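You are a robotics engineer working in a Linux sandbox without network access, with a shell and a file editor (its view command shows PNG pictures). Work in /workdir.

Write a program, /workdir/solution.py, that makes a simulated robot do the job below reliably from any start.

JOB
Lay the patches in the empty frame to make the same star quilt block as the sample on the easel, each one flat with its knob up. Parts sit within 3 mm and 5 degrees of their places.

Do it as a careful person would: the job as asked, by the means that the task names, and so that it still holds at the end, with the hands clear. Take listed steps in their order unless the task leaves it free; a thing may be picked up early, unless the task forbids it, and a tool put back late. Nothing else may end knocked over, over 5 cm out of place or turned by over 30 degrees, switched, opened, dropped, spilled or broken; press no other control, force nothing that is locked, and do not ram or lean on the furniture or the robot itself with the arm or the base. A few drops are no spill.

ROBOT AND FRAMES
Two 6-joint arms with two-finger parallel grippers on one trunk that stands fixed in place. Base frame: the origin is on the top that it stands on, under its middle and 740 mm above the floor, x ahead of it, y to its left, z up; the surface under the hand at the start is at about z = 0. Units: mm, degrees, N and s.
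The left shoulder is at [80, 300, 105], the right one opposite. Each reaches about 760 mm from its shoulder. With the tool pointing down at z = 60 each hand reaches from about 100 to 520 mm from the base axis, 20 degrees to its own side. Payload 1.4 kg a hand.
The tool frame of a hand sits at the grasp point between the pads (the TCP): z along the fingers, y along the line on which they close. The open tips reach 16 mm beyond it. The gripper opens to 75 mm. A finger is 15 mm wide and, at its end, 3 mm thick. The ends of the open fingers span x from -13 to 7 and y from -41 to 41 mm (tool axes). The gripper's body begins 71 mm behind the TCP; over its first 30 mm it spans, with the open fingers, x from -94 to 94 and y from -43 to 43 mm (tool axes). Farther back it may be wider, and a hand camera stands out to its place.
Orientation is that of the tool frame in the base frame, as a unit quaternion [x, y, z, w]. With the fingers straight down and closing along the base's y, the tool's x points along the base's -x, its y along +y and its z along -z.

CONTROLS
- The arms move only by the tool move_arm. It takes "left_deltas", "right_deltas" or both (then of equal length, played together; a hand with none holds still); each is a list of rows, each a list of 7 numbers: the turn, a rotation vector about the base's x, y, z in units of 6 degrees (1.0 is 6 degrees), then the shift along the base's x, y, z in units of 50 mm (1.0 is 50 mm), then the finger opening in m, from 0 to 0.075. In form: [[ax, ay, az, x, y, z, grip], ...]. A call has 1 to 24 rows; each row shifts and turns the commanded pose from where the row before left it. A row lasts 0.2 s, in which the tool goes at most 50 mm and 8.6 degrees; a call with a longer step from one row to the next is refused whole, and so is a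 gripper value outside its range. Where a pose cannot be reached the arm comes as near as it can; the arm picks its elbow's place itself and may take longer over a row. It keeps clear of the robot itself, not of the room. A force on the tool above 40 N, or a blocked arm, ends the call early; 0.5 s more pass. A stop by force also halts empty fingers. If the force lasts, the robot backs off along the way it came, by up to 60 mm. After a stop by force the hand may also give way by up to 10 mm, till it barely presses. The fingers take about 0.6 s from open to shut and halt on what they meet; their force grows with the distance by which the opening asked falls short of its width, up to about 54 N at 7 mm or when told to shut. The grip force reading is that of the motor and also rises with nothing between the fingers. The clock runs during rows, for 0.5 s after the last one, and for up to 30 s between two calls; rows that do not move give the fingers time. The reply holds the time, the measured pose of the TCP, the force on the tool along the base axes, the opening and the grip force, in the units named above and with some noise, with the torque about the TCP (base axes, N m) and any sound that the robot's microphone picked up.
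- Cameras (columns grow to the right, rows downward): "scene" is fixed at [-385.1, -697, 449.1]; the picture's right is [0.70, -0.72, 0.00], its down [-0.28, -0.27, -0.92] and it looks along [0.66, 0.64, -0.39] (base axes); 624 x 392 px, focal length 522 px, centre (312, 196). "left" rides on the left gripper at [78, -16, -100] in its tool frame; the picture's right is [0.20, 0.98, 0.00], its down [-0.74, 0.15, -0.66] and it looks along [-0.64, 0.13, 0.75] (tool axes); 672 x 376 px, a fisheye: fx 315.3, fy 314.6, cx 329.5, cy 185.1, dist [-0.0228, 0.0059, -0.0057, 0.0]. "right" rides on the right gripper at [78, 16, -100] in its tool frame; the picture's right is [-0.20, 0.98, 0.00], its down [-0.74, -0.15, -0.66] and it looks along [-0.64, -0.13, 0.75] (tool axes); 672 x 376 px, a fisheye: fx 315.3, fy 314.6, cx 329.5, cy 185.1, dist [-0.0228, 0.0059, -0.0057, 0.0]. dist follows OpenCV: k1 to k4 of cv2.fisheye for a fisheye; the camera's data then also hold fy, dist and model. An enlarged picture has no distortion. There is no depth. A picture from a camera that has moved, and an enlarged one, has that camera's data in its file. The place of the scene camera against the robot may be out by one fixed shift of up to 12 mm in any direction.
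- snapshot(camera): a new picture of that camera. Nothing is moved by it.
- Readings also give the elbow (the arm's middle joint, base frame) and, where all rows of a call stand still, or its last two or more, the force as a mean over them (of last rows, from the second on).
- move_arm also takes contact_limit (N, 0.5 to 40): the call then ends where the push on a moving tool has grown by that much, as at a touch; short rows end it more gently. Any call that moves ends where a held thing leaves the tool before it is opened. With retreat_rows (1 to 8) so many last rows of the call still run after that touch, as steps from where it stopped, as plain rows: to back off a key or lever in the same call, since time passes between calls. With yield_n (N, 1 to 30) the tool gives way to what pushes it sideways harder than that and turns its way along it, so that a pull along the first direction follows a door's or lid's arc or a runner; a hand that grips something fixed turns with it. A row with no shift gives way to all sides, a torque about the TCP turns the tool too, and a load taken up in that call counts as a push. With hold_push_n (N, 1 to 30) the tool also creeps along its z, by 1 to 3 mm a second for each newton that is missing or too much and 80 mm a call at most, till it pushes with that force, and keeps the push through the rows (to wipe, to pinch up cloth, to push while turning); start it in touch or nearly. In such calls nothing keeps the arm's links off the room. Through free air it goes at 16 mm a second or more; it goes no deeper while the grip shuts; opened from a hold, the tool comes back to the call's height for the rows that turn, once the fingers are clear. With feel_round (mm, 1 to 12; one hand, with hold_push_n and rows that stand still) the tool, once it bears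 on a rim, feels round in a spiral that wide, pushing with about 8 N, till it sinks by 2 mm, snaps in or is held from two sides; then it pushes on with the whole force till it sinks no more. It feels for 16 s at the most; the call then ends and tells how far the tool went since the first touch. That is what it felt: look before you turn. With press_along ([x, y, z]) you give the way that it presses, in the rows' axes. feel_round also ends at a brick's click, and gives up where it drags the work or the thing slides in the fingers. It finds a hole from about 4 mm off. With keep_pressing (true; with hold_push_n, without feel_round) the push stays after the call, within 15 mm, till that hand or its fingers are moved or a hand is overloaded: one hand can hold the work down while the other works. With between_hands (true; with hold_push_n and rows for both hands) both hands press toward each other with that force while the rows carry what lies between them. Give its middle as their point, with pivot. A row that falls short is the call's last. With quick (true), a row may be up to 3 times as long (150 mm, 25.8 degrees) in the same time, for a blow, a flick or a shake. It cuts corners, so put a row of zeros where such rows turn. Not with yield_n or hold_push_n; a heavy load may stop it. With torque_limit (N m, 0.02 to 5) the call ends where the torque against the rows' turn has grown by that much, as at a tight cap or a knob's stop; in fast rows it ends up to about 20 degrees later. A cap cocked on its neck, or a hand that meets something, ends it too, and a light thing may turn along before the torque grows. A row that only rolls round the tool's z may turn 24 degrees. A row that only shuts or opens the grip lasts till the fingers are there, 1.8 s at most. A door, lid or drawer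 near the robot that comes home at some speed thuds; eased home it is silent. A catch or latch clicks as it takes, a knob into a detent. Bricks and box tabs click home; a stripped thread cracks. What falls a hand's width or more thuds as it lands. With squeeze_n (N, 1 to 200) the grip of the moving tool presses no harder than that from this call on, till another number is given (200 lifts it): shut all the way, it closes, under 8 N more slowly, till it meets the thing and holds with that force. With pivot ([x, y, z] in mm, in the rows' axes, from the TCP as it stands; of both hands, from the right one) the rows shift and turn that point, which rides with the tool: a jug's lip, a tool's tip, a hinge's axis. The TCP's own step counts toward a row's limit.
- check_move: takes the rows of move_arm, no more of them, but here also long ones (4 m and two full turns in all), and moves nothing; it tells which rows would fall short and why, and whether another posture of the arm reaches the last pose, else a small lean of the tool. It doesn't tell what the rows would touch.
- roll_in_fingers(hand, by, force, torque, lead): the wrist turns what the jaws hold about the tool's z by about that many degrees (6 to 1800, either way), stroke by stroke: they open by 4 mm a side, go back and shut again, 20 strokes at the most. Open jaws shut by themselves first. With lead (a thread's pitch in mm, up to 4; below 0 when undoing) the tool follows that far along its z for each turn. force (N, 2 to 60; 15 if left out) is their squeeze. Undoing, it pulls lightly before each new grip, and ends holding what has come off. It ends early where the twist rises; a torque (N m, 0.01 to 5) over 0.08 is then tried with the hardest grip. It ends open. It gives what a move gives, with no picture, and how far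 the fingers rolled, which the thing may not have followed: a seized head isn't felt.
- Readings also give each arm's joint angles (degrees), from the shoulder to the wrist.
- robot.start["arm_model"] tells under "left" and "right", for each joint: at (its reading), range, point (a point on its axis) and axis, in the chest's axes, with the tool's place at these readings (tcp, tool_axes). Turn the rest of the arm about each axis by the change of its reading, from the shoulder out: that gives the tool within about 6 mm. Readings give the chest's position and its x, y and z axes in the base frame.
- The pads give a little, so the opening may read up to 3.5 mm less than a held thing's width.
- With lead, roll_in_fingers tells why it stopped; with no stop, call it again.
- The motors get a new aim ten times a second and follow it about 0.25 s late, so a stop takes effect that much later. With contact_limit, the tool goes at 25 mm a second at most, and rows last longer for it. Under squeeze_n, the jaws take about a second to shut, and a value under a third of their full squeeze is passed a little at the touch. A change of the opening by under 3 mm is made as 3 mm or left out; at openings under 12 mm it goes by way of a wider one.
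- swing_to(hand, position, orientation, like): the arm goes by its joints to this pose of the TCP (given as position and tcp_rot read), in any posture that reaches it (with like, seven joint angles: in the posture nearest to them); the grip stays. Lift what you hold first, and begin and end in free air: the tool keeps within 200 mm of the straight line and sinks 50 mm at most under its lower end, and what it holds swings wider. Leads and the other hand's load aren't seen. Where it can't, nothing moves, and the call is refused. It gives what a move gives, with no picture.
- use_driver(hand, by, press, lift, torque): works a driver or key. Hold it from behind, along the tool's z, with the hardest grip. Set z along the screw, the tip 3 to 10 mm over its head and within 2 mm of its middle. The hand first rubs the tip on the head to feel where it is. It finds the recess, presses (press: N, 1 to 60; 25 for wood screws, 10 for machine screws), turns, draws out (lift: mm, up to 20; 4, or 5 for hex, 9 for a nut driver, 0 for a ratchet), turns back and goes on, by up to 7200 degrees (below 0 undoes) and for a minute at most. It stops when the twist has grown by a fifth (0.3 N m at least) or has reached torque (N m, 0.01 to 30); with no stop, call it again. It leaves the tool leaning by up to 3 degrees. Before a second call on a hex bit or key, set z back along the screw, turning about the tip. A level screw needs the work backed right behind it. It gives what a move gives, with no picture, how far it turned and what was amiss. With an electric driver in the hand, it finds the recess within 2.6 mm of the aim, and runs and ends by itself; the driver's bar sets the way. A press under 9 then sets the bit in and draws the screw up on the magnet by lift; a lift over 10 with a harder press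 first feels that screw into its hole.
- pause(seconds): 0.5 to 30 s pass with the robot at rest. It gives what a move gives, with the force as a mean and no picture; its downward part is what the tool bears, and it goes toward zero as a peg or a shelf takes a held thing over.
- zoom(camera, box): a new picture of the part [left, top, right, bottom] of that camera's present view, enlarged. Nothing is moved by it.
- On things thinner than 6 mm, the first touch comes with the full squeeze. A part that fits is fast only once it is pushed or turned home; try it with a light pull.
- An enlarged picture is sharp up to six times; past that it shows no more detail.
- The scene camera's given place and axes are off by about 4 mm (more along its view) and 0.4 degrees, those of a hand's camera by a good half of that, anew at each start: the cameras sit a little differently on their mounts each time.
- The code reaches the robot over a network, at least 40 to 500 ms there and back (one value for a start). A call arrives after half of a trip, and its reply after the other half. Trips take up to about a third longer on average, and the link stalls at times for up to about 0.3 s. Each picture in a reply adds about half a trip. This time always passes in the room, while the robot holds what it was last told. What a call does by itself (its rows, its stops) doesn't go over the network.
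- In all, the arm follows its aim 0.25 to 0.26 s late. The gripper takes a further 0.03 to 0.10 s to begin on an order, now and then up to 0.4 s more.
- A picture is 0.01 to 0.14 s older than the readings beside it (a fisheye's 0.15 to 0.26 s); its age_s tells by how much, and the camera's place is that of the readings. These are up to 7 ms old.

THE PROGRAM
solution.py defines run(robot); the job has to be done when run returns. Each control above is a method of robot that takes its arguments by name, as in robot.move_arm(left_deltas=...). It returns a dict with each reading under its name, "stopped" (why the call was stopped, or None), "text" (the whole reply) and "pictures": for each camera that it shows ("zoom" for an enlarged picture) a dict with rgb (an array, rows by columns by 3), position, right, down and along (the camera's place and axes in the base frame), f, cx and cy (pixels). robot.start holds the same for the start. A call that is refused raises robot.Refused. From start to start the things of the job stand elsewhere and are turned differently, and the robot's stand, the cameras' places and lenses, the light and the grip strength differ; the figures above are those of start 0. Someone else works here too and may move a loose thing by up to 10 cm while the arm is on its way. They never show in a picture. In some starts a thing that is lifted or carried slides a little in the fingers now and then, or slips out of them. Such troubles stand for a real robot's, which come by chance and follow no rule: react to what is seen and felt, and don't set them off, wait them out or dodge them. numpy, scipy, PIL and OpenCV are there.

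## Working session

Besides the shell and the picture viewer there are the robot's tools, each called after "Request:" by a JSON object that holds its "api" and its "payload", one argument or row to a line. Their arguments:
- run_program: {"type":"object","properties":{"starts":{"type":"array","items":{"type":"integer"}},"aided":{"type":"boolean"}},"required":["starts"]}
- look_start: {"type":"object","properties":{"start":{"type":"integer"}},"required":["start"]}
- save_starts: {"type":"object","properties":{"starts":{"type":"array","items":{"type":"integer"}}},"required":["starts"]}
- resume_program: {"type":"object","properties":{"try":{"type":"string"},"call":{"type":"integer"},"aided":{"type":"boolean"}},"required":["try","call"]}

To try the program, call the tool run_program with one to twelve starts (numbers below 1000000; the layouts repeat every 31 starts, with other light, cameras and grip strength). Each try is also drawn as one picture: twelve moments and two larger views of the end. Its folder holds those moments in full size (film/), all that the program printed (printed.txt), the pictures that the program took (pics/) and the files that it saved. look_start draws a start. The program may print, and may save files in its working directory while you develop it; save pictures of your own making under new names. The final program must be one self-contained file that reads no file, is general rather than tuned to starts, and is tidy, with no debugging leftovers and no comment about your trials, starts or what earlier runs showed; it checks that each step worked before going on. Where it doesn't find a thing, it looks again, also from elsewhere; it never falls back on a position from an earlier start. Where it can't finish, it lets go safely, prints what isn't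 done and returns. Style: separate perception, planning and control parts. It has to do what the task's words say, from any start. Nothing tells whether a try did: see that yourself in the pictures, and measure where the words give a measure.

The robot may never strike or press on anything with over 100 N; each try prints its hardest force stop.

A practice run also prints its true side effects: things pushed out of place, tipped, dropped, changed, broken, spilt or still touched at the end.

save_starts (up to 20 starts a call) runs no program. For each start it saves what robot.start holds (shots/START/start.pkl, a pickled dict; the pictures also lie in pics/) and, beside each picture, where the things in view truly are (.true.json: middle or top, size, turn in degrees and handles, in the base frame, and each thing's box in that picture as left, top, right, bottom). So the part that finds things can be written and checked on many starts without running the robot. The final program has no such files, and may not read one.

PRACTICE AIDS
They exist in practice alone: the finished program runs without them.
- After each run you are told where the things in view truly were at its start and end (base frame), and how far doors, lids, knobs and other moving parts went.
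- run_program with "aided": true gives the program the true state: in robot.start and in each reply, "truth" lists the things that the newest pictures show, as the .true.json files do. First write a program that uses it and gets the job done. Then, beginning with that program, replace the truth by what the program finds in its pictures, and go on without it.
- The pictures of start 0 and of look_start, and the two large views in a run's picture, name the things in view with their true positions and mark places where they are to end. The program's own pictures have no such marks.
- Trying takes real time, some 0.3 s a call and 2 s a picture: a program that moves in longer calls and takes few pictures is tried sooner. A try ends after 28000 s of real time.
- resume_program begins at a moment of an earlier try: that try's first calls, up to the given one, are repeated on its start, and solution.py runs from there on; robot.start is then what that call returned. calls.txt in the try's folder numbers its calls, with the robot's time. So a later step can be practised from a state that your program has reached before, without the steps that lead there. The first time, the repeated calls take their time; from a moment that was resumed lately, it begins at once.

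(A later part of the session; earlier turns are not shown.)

View /workdir/dev/t.jpg

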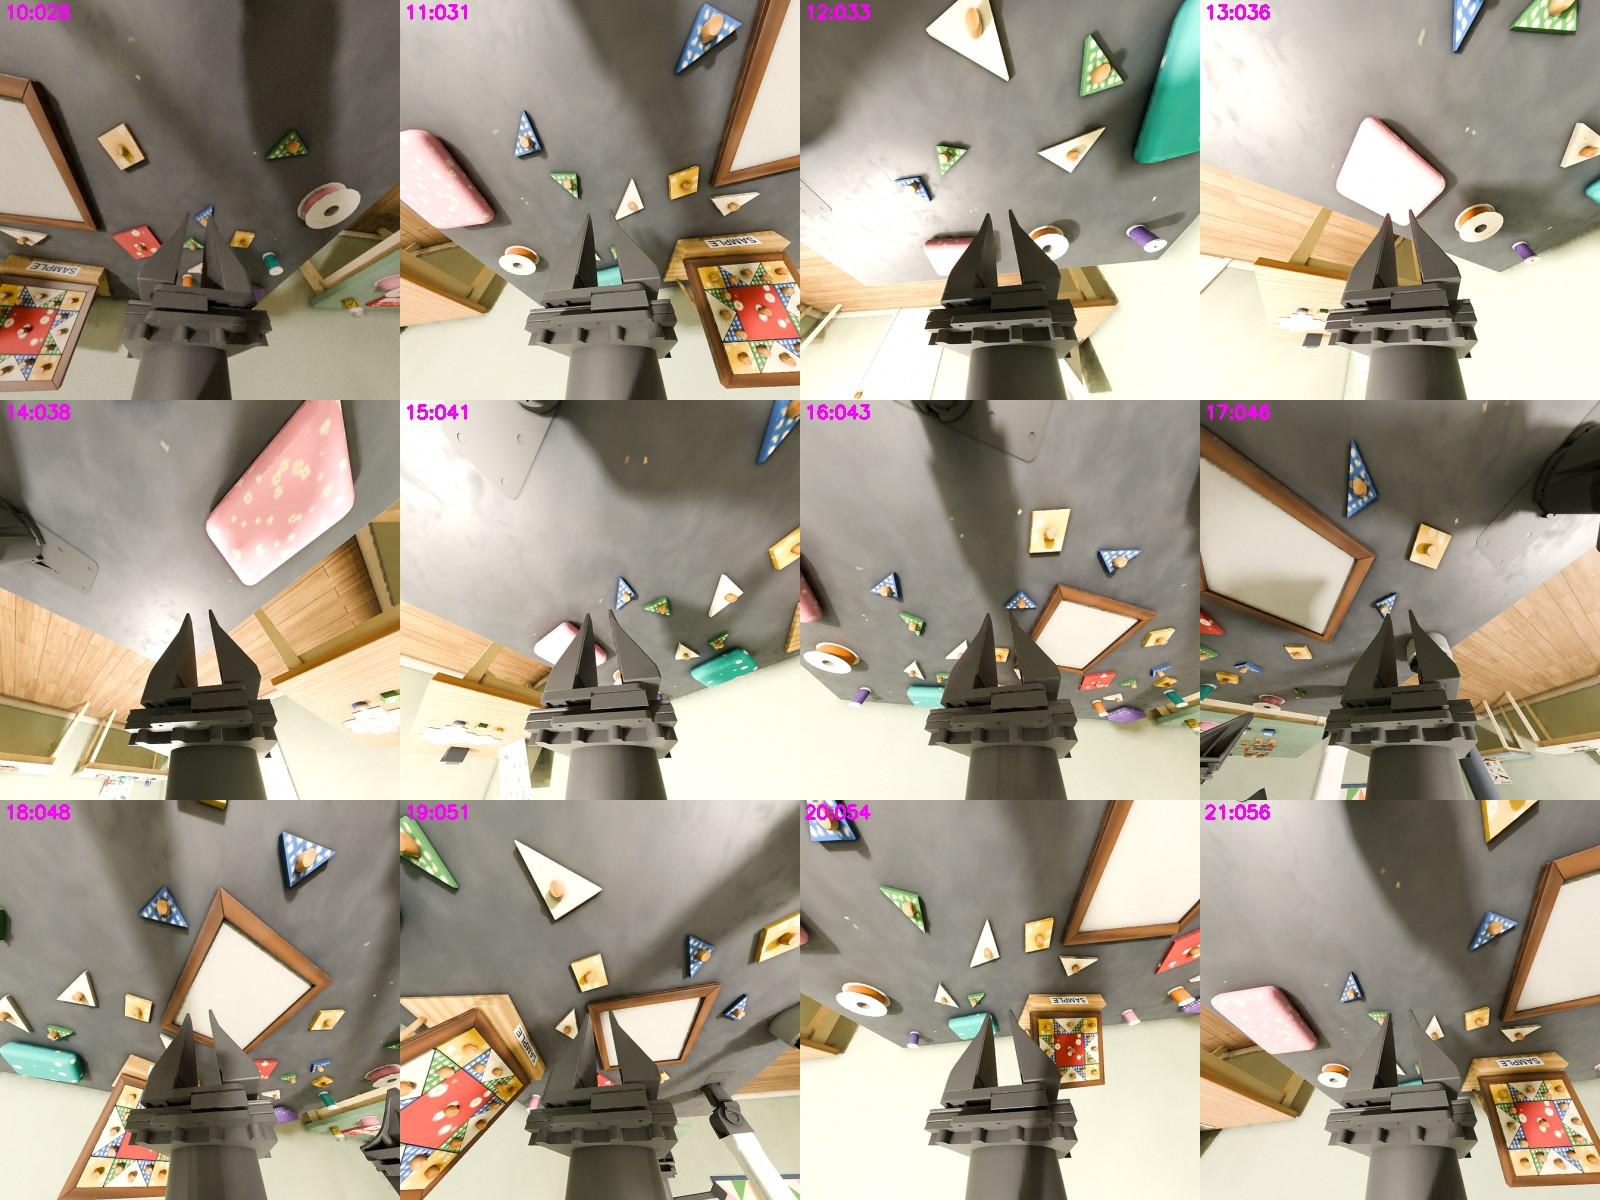

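```bash
cd /workdir && ls && ls dev src runs && cat src/a_base.py
```

```text
dev
pics
runs
shots
solution.py
src
start0
dev:
an1.py
an2.py
err14.pkl
exp_lib.py
fit0.py
kin.py
m0.jpg
m12.jpg
m18.jpg
m24.jpg
m30.jpg
m6.jpg
mont.py
pos.png
reach.py
sheet.py
survey_only.py
t.jpg

runs:
002_start1
004_start0
005_start14
006_start14
007_start14
008_start14
009_start14
010_start1
010_start11
010_start13
010_start14
010_start20
010_start4

src:
a_base.py
"""Lay the quilt patches in the empty frame so that they match the sample on the easel.

The hand cameras survey the table, which also calibrates both arms. Each patch is then taken by
its knob, measured in the hand, lined up with its place by sight and lowered. The outer ring goes
in first, against the frame's walls, which leaves the widest gap for the centre.

Parts: geometry, perception, planning, control, the job. Lengths are in mm; poses are 4 x 4.
"""
import itertools
from dataclasses import dataclass, field

import cv2
import numpy as np
from scipy.optimize import least_squares, linear_sum_assignment, minimize
from scipy.spatial.transform import Rotation

# ======================================================================================
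# Geometry
# ======================================================================================

DEG = np.pi / 180
HANDS = ("left", "right")
TOOL_DOWN = np.diag([-1.0, 1.0, -1.0])


def rot(vector):
    return cv2.Rodrigues(np.asarray(vector, float))[0]


def rot_vector(matrix):
    return Rotation.from_matrix(matrix).as_rotvec()


def pose_of(turn=None, place=(0, 0, 0)):
    pose = np.eye(4)
    if turn is not None:
        pose[:3, :3] = turn
    pose[:3, 3] = place
    return pose


def flat_pose(x, y, yaw, z=0.0):
    return pose_of(rot([0, 0, yaw]), (x, y, z))


def inverse(pose):
    return pose_of(pose[:3, :3].T, -pose[:3, :3].T @ pose[:3, 3])


def apply(pose, points):
    return np.asarray(points, float) @ pose[:3, :3].T + pose[:3, 3]


def shifted(pose, by):
    return pose_of(pose[:3, :3], pose[:3, 3] + by)


def raised(pose, by):
    return shifted(pose, (0, 0, by))


def nudged(pose, step):
    """The pose shifted by step[:3] and turned about its own origin by step[3:] (outer axes)."""
    return pose_of(rot(step[3:]) @ pose[:3, :3], pose[:3, 3] + step[:3])


def difference(pose, other):
    """The step that nudges other onto pose."""
    return np.r_[pose[:3, 3] - other[:3, 3], rot_vector(pose[:3, :3] @ other[:3, :3].T)]


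def wrap(angle, period=2 * np.pi):
    return (angle + period / 2) % period - period / 2


def yaw_of(pose):
    return np.arctan2(pose[1, 0] - pose[0, 1], pose[0, 0] + pose[1, 1])


def tilt_of(pose):
    return np.arccos(np.clip(pose[2, 2], -1, 1))


def levelled(pose, z):
    return flat_pose(pose[0, 3], pose[1, 3], yaw_of(pose), z)


def distance(pose, other):
    return float(np.hypot(*(pose[:2, 3] - other[:2, 3])))


def tool_turn(yaw, lean=0.0):
    """Fingers down, camera looking along yaw, fingertips swung that way by lean."""
    return rot([0, 0, yaw]) @ rot([0, -lean, 0]) @ TOOL_DOWN


class Kinematics:
    """One arm's joints, and how the true hand differs from what its motors read."""

    JOINTS = [0, 1, 3, 4, 5, 6]
    SQUARE = np.array([0, 0, 90, 0, 90, 0]) * DEG
    # Expected size of the errors: joint zeros, sag of the pitch joints, camera shift and turn.
    ERROR_SIZES = np.r_[np.array([1, 1.5, 1.5, 2.5, 2.5, 2.5]) * DEG, [0.4 * DEG] * 4,
                        [2.0] * 3, [0.3 * DEG] * 3]

    def __init__(self, start, hand):
        model, chest = start["arm_model"][hand], np.array(start["chest position"])
        self.known = np.array(model["at"])[self.JOINTS] * DEG
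        self.limits = np.array(model["range"])[self.JOINTS] * DEG
        self.points = np.array(model["point"])[self.JOINTS] + chest
        axes = np.array(model["axis"])[self.JOINTS]
        self.axes = axes / np.linalg.norm(axes, axis=1)[:, None]
        turn = Rotation.from_matrix(np.array(model["tool_axes"]).T).as_matrix()
        self.tool = pose_of(turn, np.array(model["tcp"]) + chest)
        self.errors = np.zeros(len(self.ERROR_SIZES))

        tool, points, axes = self.chain(self.SQUARE)
        self.base = points[0, :2]
        self.signs = np.sign(axes[range(6), [2, 1, 1, 1, 2, 0]])
        wrist = np.r_[points[4, 0], points[5, 1:]]
        self.square_turn = tool[:3, :3]
        self.wrist_in_tool = apply(inverse(tool), wrist)
        self.shoulder = np.array([points[1, 0] - self.base[0], points[1, 2]])
        self.upper_arm = points[2, 2] - points[1, 2]
        self.forearm = (points[3] - points[2])[::2]
        self.wrist_link = wrist[0] - points[3, 0]

    def chain(self, joints):
        """The tool's pose, and a point on each joint's axis with that axis."""
        link, points, axes = np.eye(4), [], []
        for point, axis, angle in zip(self.points, self.axes, joints - self.known):
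            points.append(apply(link, point))
            axes.append(link[:3, :3] @ axis)
            turn = rot(axis * angle)
            link = link @ pose_of(turn, point - turn @ point)
        return link @ self.tool, np.array(points), np.array(axes)

    def solve(self, tool):
        """The joint angles for a pose, elbow up; beyond reach the elbow comes out straight."""
        wrist = apply(tool, self.wrist_in_tool)
        out = wrist[:2] - self.base
        azimuth = np.arctan2(out[1], out[0])
        m = rot([0, 0, -azimuth]) @ tool[:3, :3] @ self.square_turn.T
        pitch, swing = np.arctan2(-m[2, 0], m[0, 0]), np.arcsin(np.clip(m[1, 0], -1, 1))
        roll = np.arctan2(-m[1, 2], m[1, 1])
        ahead = np.hypot(*out) - self.wrist_link * np.cos(pitch) - self.shoulder[0]
        up = wrist[2] + self.wrist_link * np.sin(pitch) - self.shoulder[1]
        first, second = self.upper_arm, np.hypot(*self.forearm)
        cosine = (ahead ** 2 + up ** 2 - first ** 2 - second ** 2) / (2 * first * second)
        bend = np.arccos(np.clip(cosine, -1, 1))
        shoulder = np.arctan2(ahead, up) - np.arctan2(second * np.sin(bend),
                                                      first + second * np.cos(bend))
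        elbow = bend - np.arctan2(*self.forearm)
        angles = [azimuth, shoulder, elbow, pitch - shoulder - elbow, swing, roll]
        return self.SQUARE + self.signs * angles

    def room(self, joints):
        """How far the tightest joint is from its end, or the elbow from straight."""
        straight = joints[2] - self.SQUARE[2] + np.arctan2(*self.forearm) - 15 * DEG
        return min((joints - self.limits[:, 0]).min(), (self.limits[:, 1] - joints).min(), straight)

    def offsets(self, joints, errors=None):
        """True minus read joint angles: fixed zeros, and sag that grows with each load's lever."""
        errors = self.errors if errors is None else errors
        upper = joints[1]
        fore = upper + joints[2] - np.pi / 2
        hand = np.cos(fore + joints[3])
        sag = errors[6:10]
        return errors[:6] + [0, sag[0] * np.sin(upper) + sag[1] * np.cos(fore),
                             sag[2] * np.cos(fore), sag[3] * hand, 0, 0]

    def correction(self, joints, errors=None):
        """What takes a pose as read at these joint angles to the true one."""
        true = self.chain(joints + self.offsets(joints, errors))[0]
        return true @ inverse(self.chain(joints)[0])

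    def camera_pose(self, joints, read, errors=None):
        errors = self.errors if errors is None else errors
        return self.correction(joints, errors) @ read @ pose_of(rot(errors[13:]), errors[10:13])

    def joints_for(self, tool):
        """The joint readings at which the hand truly has this pose."""
        joints = self.solve(tool)
        return joints - self.offsets(joints)

    def reading_for(self, tool):
        return inverse(self.correction(self.joints_for(tool))) @ tool

    def polar(self, azimuth, radius, z, roll=0.0, lean=0.0):
        """A tool pose about the arm's own axis; angles in degrees, positive toward the other arm."""
        inward = -np.sign(self.base[1]) * DEG
        x, y = self.base + radius * np.array([np.cos(azimuth * inward), np.sin(azimuth * inward)])
        return pose_of(tool_turn((azimuth + roll) * inward, lean * DEG), (x, y, z))

    def to_polar(self, tool):
        """Azimuth, radius, height, roll about the vertical and the lean that is left."""
        out = tool[:2, 3] - self.base
        azimuth = np.arctan2(out[1], out[0])
        turn = rot([0, 0, -azimuth]) @ tool[:3, :3] @ TOOL_DOWN
        roll = yaw_of(turn)
        lean = rot_vector(turn @ rot([0, 0, -roll]))
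        return np.r_[azimuth, np.hypot(*out), tool[2, 3], roll, lean[:2]]

    def from_polar(self, values):
        azimuth, radius, z, roll = values[:4]
        turn = rot([0, 0, azimuth]) @ rot(np.r_[values[4:], 0]) @ rot([0, 0, roll]) @ TOOL_DOWN
        x, y = self.base + radius * np.array([np.cos(azimuth), np.sin(azimuth)])
        return pose_of(turn, (x, y, z))
```

```bash
cd /workdir && cat dev/survey_only.py && cat dev/sheet.py && cat dev/fit0.py | head -150
```

```text
import pickle
def run(robot):
    log=[]; state=robot.start
    for h in HANDS:
        K=Kinematics(robot.start,h)
        rd=lambda r:pose_of(Rotation.from_quat(r[h+'_tcp_rot']).as_matrix(),r[h+'_position'])
        cmd=rd(state)
        for P in [(0,300,130,0,0),(-15,370,120,-70,0),(-45,340,125,0,5),(-65,260,130,-60,0),(-30,190,125,0,0),(30,190,125,0,0),(65,230,130,75,0),(42,330,125,0,0),(25,370,120,70,0),(10,330,190,0,22),(0,220,130,0,0)]:
            G=K.polar(*P); a,b=K.to_polar(cmd),K.to_polar(G); d=difference(G,cmd)
            n=int(max(np.linalg.norm(d[:3])/30,np.linalg.norm(d[3:])/(7*DEG)))+2
            rows=[]
            for i in range(1,n+1):
                T=K.from_polar(a+(b-a)*i/n); s=difference(T,cmd); s[:3]=s[:3].round(1); cmd=nudged(cmd,s)
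                rows.append([*(s[3:]/DEG/6),*(s[:3]/50),0.02])
                if K.room(K.solve(T))<0: print('limit',P,i)
            rows.append([0]*6+[.02])
            for i in range(0,len(rows),24): state=robot.move_arm(**{h+'_deltas':rows[i:i+24]})
            e=difference(rd(state),cmd); q=np.array(state[h+'_joint angles'])[K.JOINTS]
            print(h,P,e[:3].round(1),(e[3:]/DEG).round(1),(K.solve(rd(state))/DEG-q).round(1),[v for k,v in state.items() if 'reach' in k],state['stopped'])
            z=robot.zoom(camera=h,box=[60,0,600,300]); p=dict(z['pictures']['zoom']); p.pop('rgb')
            log.append((h,q,p,z.get('truth'),rd(state)))
    pickle.dump((robot.start['arm_model'],robot.start['chest position'],log),open('log.pkl','wb'))
import cv2,numpy as np,glob,sys
# sheet.py rundir size cols idx...
fs=sorted(glob.glob(sys.argv[1]+'/pics/*zoom.png')); S=int(sys.argv[2]); C=int(sys.argv[3])
idx=[]
for a in sys.argv[4:]:
    if ':' in a: idx+=list(range(len(fs)))[slice(*[int(v) if v else None for v in a.split(':')])]
    else: idx.append(int(a))
a=[]
for i in idx:
    im=cv2.resize(cv2.imread(fs[i]),(S,S),interpolation=cv2.INTER_AREA); cv2.putText(im,f'{i}:'+fs[i].split('/')[-1][:-9],(4,18),0,0.6,(255,0,255),2); a.append(im)
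while len(a)%C: a.append(a[0]*0)
cv2.imwrite('dev/t.jpg',np.vstack([np.hstack(a[i:i+C]) for i in range(0,len(a),C)]),[1,90])
import pickle,cv2,numpy as np,sys
from scipy.spatial.transform import Rotation as Rot
from scipy.optimize import least_squares
from scipy.ndimage import map_coordinates
np.set_printoptions(suppress=True,linewidth=200,precision=2)
log=pickle.load(open(sys.argv[1],'rb'))
C=np.array([310,-200,0.])
def proj(P,R,t,p):
    q=(P-t)@R
    return np.c_[q[:,0]/q[:,2]*p['f']+p['cx'],q[:,1]/q[:,2]*p['f']+p['cy']]
def model(d,t):
    inner,outer,zf,zt=d; S=[];S2=[];kind=[]
    for k in range(4):
        n=np.array([np.cos(k*np.pi/2),np.sin(k*np.pi/2),0]);u=np.array([-n[1],n[0],0])
        c=(t-C)@n
        for ty in (0,1):
            if ty==0: h,z=inner/2,(zf if c<inner/2 else zt)
            else: h,z=outer/2,(zt if c<outer/2 else 0)
            s=np.linspace(-h+4,h-4,40)
            P=C+n*h+s[:,None]*u+[0,0,z]; S.append(P);S2.append(P+n*1.0);kind+= [ty]*40
    return np.vstack(S),np.vstack(S2),np.array(kind)
def measure(p,R,t,d,rng):
    lab=cv2.GaussianBlur(cv2.cvtColor(p['rgb'],cv2.COLOR_RGB2LAB).astype(np.float32),(0,0),0.7)
    P,P2,kind=model(d,t); a=proj(P,R,t,p)
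    tang=np.gradient(a.reshape(8,40,2),axis=1).reshape(-1,2); tang/=np.linalg.norm(tang,axis=1)[:,None]
    n=np.c_[-tang[:,1],tang[:,0]]; n*=np.sign(((proj(P2,R,t,p)-a)*n).sum(1))[:,None]
    s=np.arange(-rng,rng+.1,.5); xy=a[:,None]+s[None,:,None]*n[:,None]
    ch=[map_coordinates(lab[:,:,c],[xy[...,1]-.5,xy[...,0]-.5],order=1,mode='nearest') for c in range(3)]
    v=np.where(kind[:,None]==0,ch[0],(ch[1]+ch[2])*2)
    g=-(v[:,2:]-v[:,:-2]); i=np.clip(g.argmax(1),1,g.shape[1]-2); r=np.arange(len(g))
    g0,g1,g2=g[r,i-1],g[r,i],g[r,i+1]; off=s[i+1]+.5*np.clip(.5*(g0-g2)/(g0-2*g1+g2-1e-9),-1,1)
    ok=(g1>np.where(kind==0,15,8))&(a>5).all(1)&(a<666).all(1)&(((P-t)@R)[:,2]>10)
    return a+off[:,None]*n,n,ok
def fit(p,d,R,t):
    for rng in (25,15,8,4,3):
        m,n,ok=measure(p,R,t,d,rng); P=model(d,t)[0]
        f=lambda x:((proj(P,Rot.from_rotvec(x[:3]/100).as_matrix()@R,t+x[3:],p)-m)*n).sum(1)[ok]
        r=least_squares(f,np.zeros(6),loss='cauchy',f_scale=rng/8)
        R=Rot.from_rotvec(r.x[:3]/100).as_matrix()@R;t=t+r.x[3:]
    return R,t,m,n,ok,np.median(abs(r.fun))
d=np.array([185,217,4,14.]); obs=[]
last=None
for name,k,r,cmd in log:
    if 'right_position' in r: last=r
    if name=='zoom':
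        p=r['pictures']['zoom']; R0=np.c_[p['right'],p['down'],p['along']]; R0=Rot.from_matrix(R0).as_matrix()
        obs.append([p,R0,p['position'],last,cmd,R0,p['position']])
for it in range(3):
    fits=[fit(o[0],d,o[5],o[6]) for o in obs]
    for o,f in zip(obs,fits): o[5],o[6]=f[:2]
    sel=[0]+list(range(40,len(obs)))
    def F(x):
        dd=np.array([x[0],217,x[1],14]); out=[]
        for j,i in enumerate(sel):
            R,t,m,n,ok,_=fits[i]; y=x[5+6*j:11+6*j]; p=dict(obs[i][0]); p['f']*=1+x[2]/100; p['cx']+=x[3]; p['cy']+=x[4]
            out.append(((proj(model(dd,t)[0],Rot.from_rotvec(y[:3]/100).as_matrix()@R,t+y[3:],p)-m)*n).sum(1)[ok])
        return np.concatenate(out)
    r=least_squares(F,np.r_[d[0],d[2],0,0,0,np.zeros(6*len(sel))],loss='cauchy',f_scale=.4,max_nfev=15)
    print(r.x[:5],np.median(abs(r.fun))); d[0],d[2]=r.x[:2]
out=[]
for o,f in zip(obs,fits):
    p,R0,t0,last,cmd,R,t=o
    tp=np.array(last['right_position']); tt=t+R@R0.T@(tp-t0)
    print(cmd['right'][0],'cam',t-t0,'tcp',tt-tp,'rot',Rot.from_matrix(R@R0.T).as_rotvec(degrees=True),f[4].sum(),round(f[5],2))
    out.append((last,R0,t0,R,t))
pickle.dump(out,open('dev/err14.pkl','wb'))
```

```bash
cd /workdir && python3 dev/sheet.py runs/010_start14 400 4 11:22 && cat shots/14/pics/*scene.true.json | head -c 3000; ls shots/14/pics
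```

```text
{"time_s": 0.0, "things": [{"name": "centre patch", "centre": [538.0, -59.0, 11.0], "size": [89.0, 89.0, 22.0], "yaw": -170.0, "tilt": 0, "foot_top_z": [0.0, 22.0], "box": [310, 187, 331, 196]}, {"name": "blue point patch", "centre": [320.0, -511.0, 11.0], "size": [43.0, 43.0, 22.0], "yaw": 160.0, "tilt": 0, "foot_top_z": [0.0, 22.0], "box": [344, 225, 355, 231]}, {"name": "blue point patch", "centre": [164.0, -356.0, 11.0], "size": [43.0, 43.0, 22.0], "yaw": -58.0, "tilt": 0, "foot_top_z": [0.0, 22.0], "box": [300, 225, 308, 231]}, {"name": "green point patch", "centre": [207.0, -633.0, 11.0], "size": [43.0, 43.0, 22.0], "yaw": 154.0, "tilt": 0, "foot_top_z": [0.0, 22.0], "box": [345, 241, 354, 248]}, {"name": "green point patch", "centre": [381.0, -392.0, 11.0], "size": [43.0, 43.0, 22.0], "yaw": 167.0, "tilt": 0, "foot_top_z": [0.0, 22.0]}, {"name": "large triangle patch", "centre": [319.0, 244.0, 11.0], "size": [86.0, 44.0, 22.0], "yaw": 92.0, "tilt": 0, "foot_top_z": [0.0, 22.0], "box": [252, 184, 262, 190]}, {"name": "large triangle patch", "centre": [221.0, -492.0, 11.0], "size": [86.0, 44.0, 22.0], "yaw": -27.0, "tilt": 0, "foot_top_z": [0.0, 22.0], "box": [323, 230, 340, 237]}, {"name": "large triangle patch", "centre": [493.0, -529.0, 11.0], "size": [86.0, 44.0, 22.0], "yaw": 175.0, "tilt": 0, "foot_top_z": [0.0, 22.0], "box": [372, 217, 385, 225]}, {"name": "large triangle patch", "centre": [468.0, -324.0, 11.0], "size": [86.0, 44.0, 22.0], "yaw": -73.0, "tilt": 0, "foot_top_z": [0.0, 22.0], "box": [339, 206, 353, 211]}, {"name": "corner patch", "centre": [288.0, -352.0, 11.0], "size": [44.0, 44.0, 22.0], "yaw": -79.0, "tilt": 0, "foot_top_z": [0.0, 22.0], "box": [317, 217, 329, 224]}, {"name": "corner patch", "centre": [291.0, -3.0, 11.0], "size":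 [44.0, 44.0, 22.0], "yaw": 138.0, "tilt": 0, "foot_top_z": [0.0, 22.0]}, {"name": "corner patch", "centre": [388.0, 55.0, 11.0], "size": [44.0, 44.0, 22.0], "yaw": -165.0, "tilt": 0, "foot_top_z": [0.0, 22.0]}, {"name": "corner patch", "centre": [553.0, -458.0, 11.0], "size": [44.0, 44.0, 22.0], "yaw": 16.0, "tilt": 0, "foot_top_z": [0.0, 22.0], "box": [368, 209, 379, 216]}, {"name": "thread spool", "centre": [460.0, 330.0, 25.0], "size": [32.0, 30.0, 50.0], "yaw": -90.0, "tilt": 0, "foot_top_z": [0.0, 50.0], "box": [266, 169, 272, 178]}, {"name": "ribbon reel", "centre": [290.0, 350.0, 14.0], "size": [84.0, 84.0, 28.0], "yaw": -90.0, "tilt": 0, "foot_top_z": [0.0, 28.0], "box": [238, 176, 252, 186]}, {"name": "empty frame", "centre": [310.0, -200.0, 7.0], "size": [217.0, 217.0, 14.0], "yaw": -90.0, "tilt": 0, "foot_top_z": [0.0, 14.0], "box": [292, 197, 335, 223]}]}000_left.json
000_left.png
000_left.true.json
000_right.json
000_right.png
000_right.true.json
000_scene.json
000_scene.png
000_scene.true.json
```

View /workdir/dev/t.jpg

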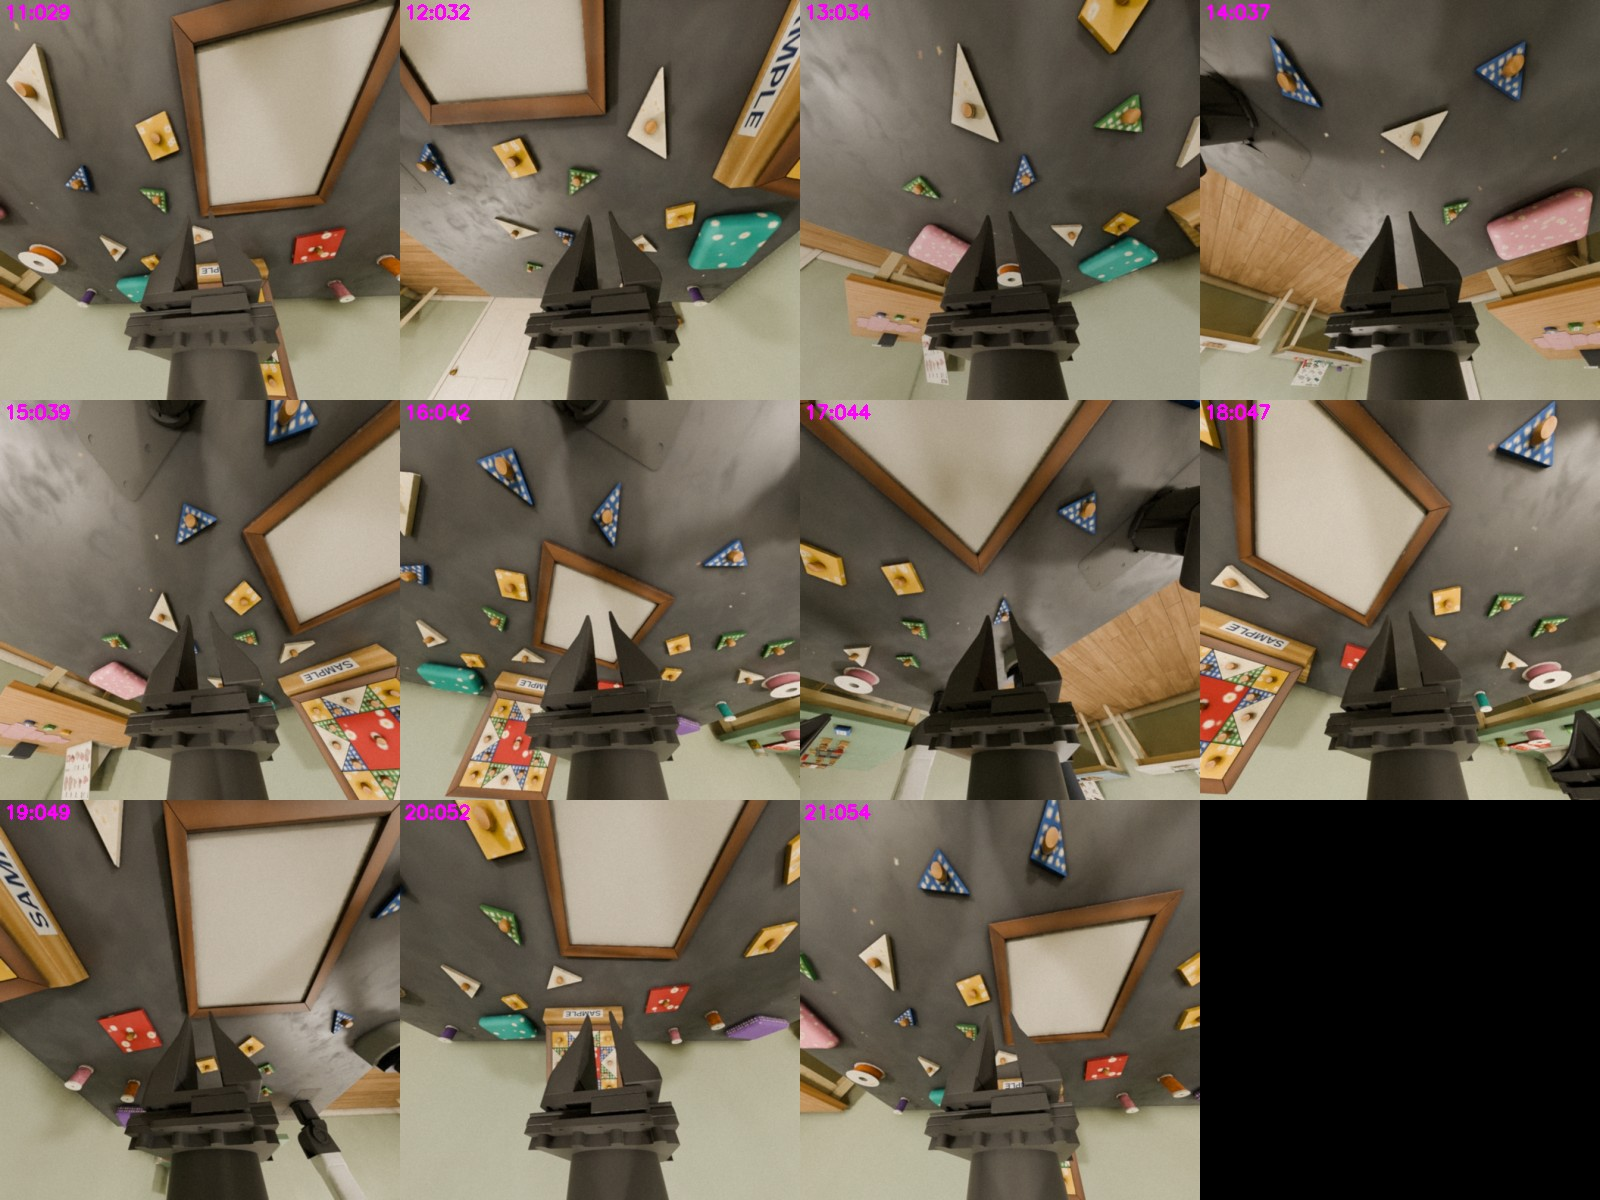

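```bash
cd /workdir && python3 dev/sheet.py runs/009_start14 500 4 7:19
```

```text
(no output)
```

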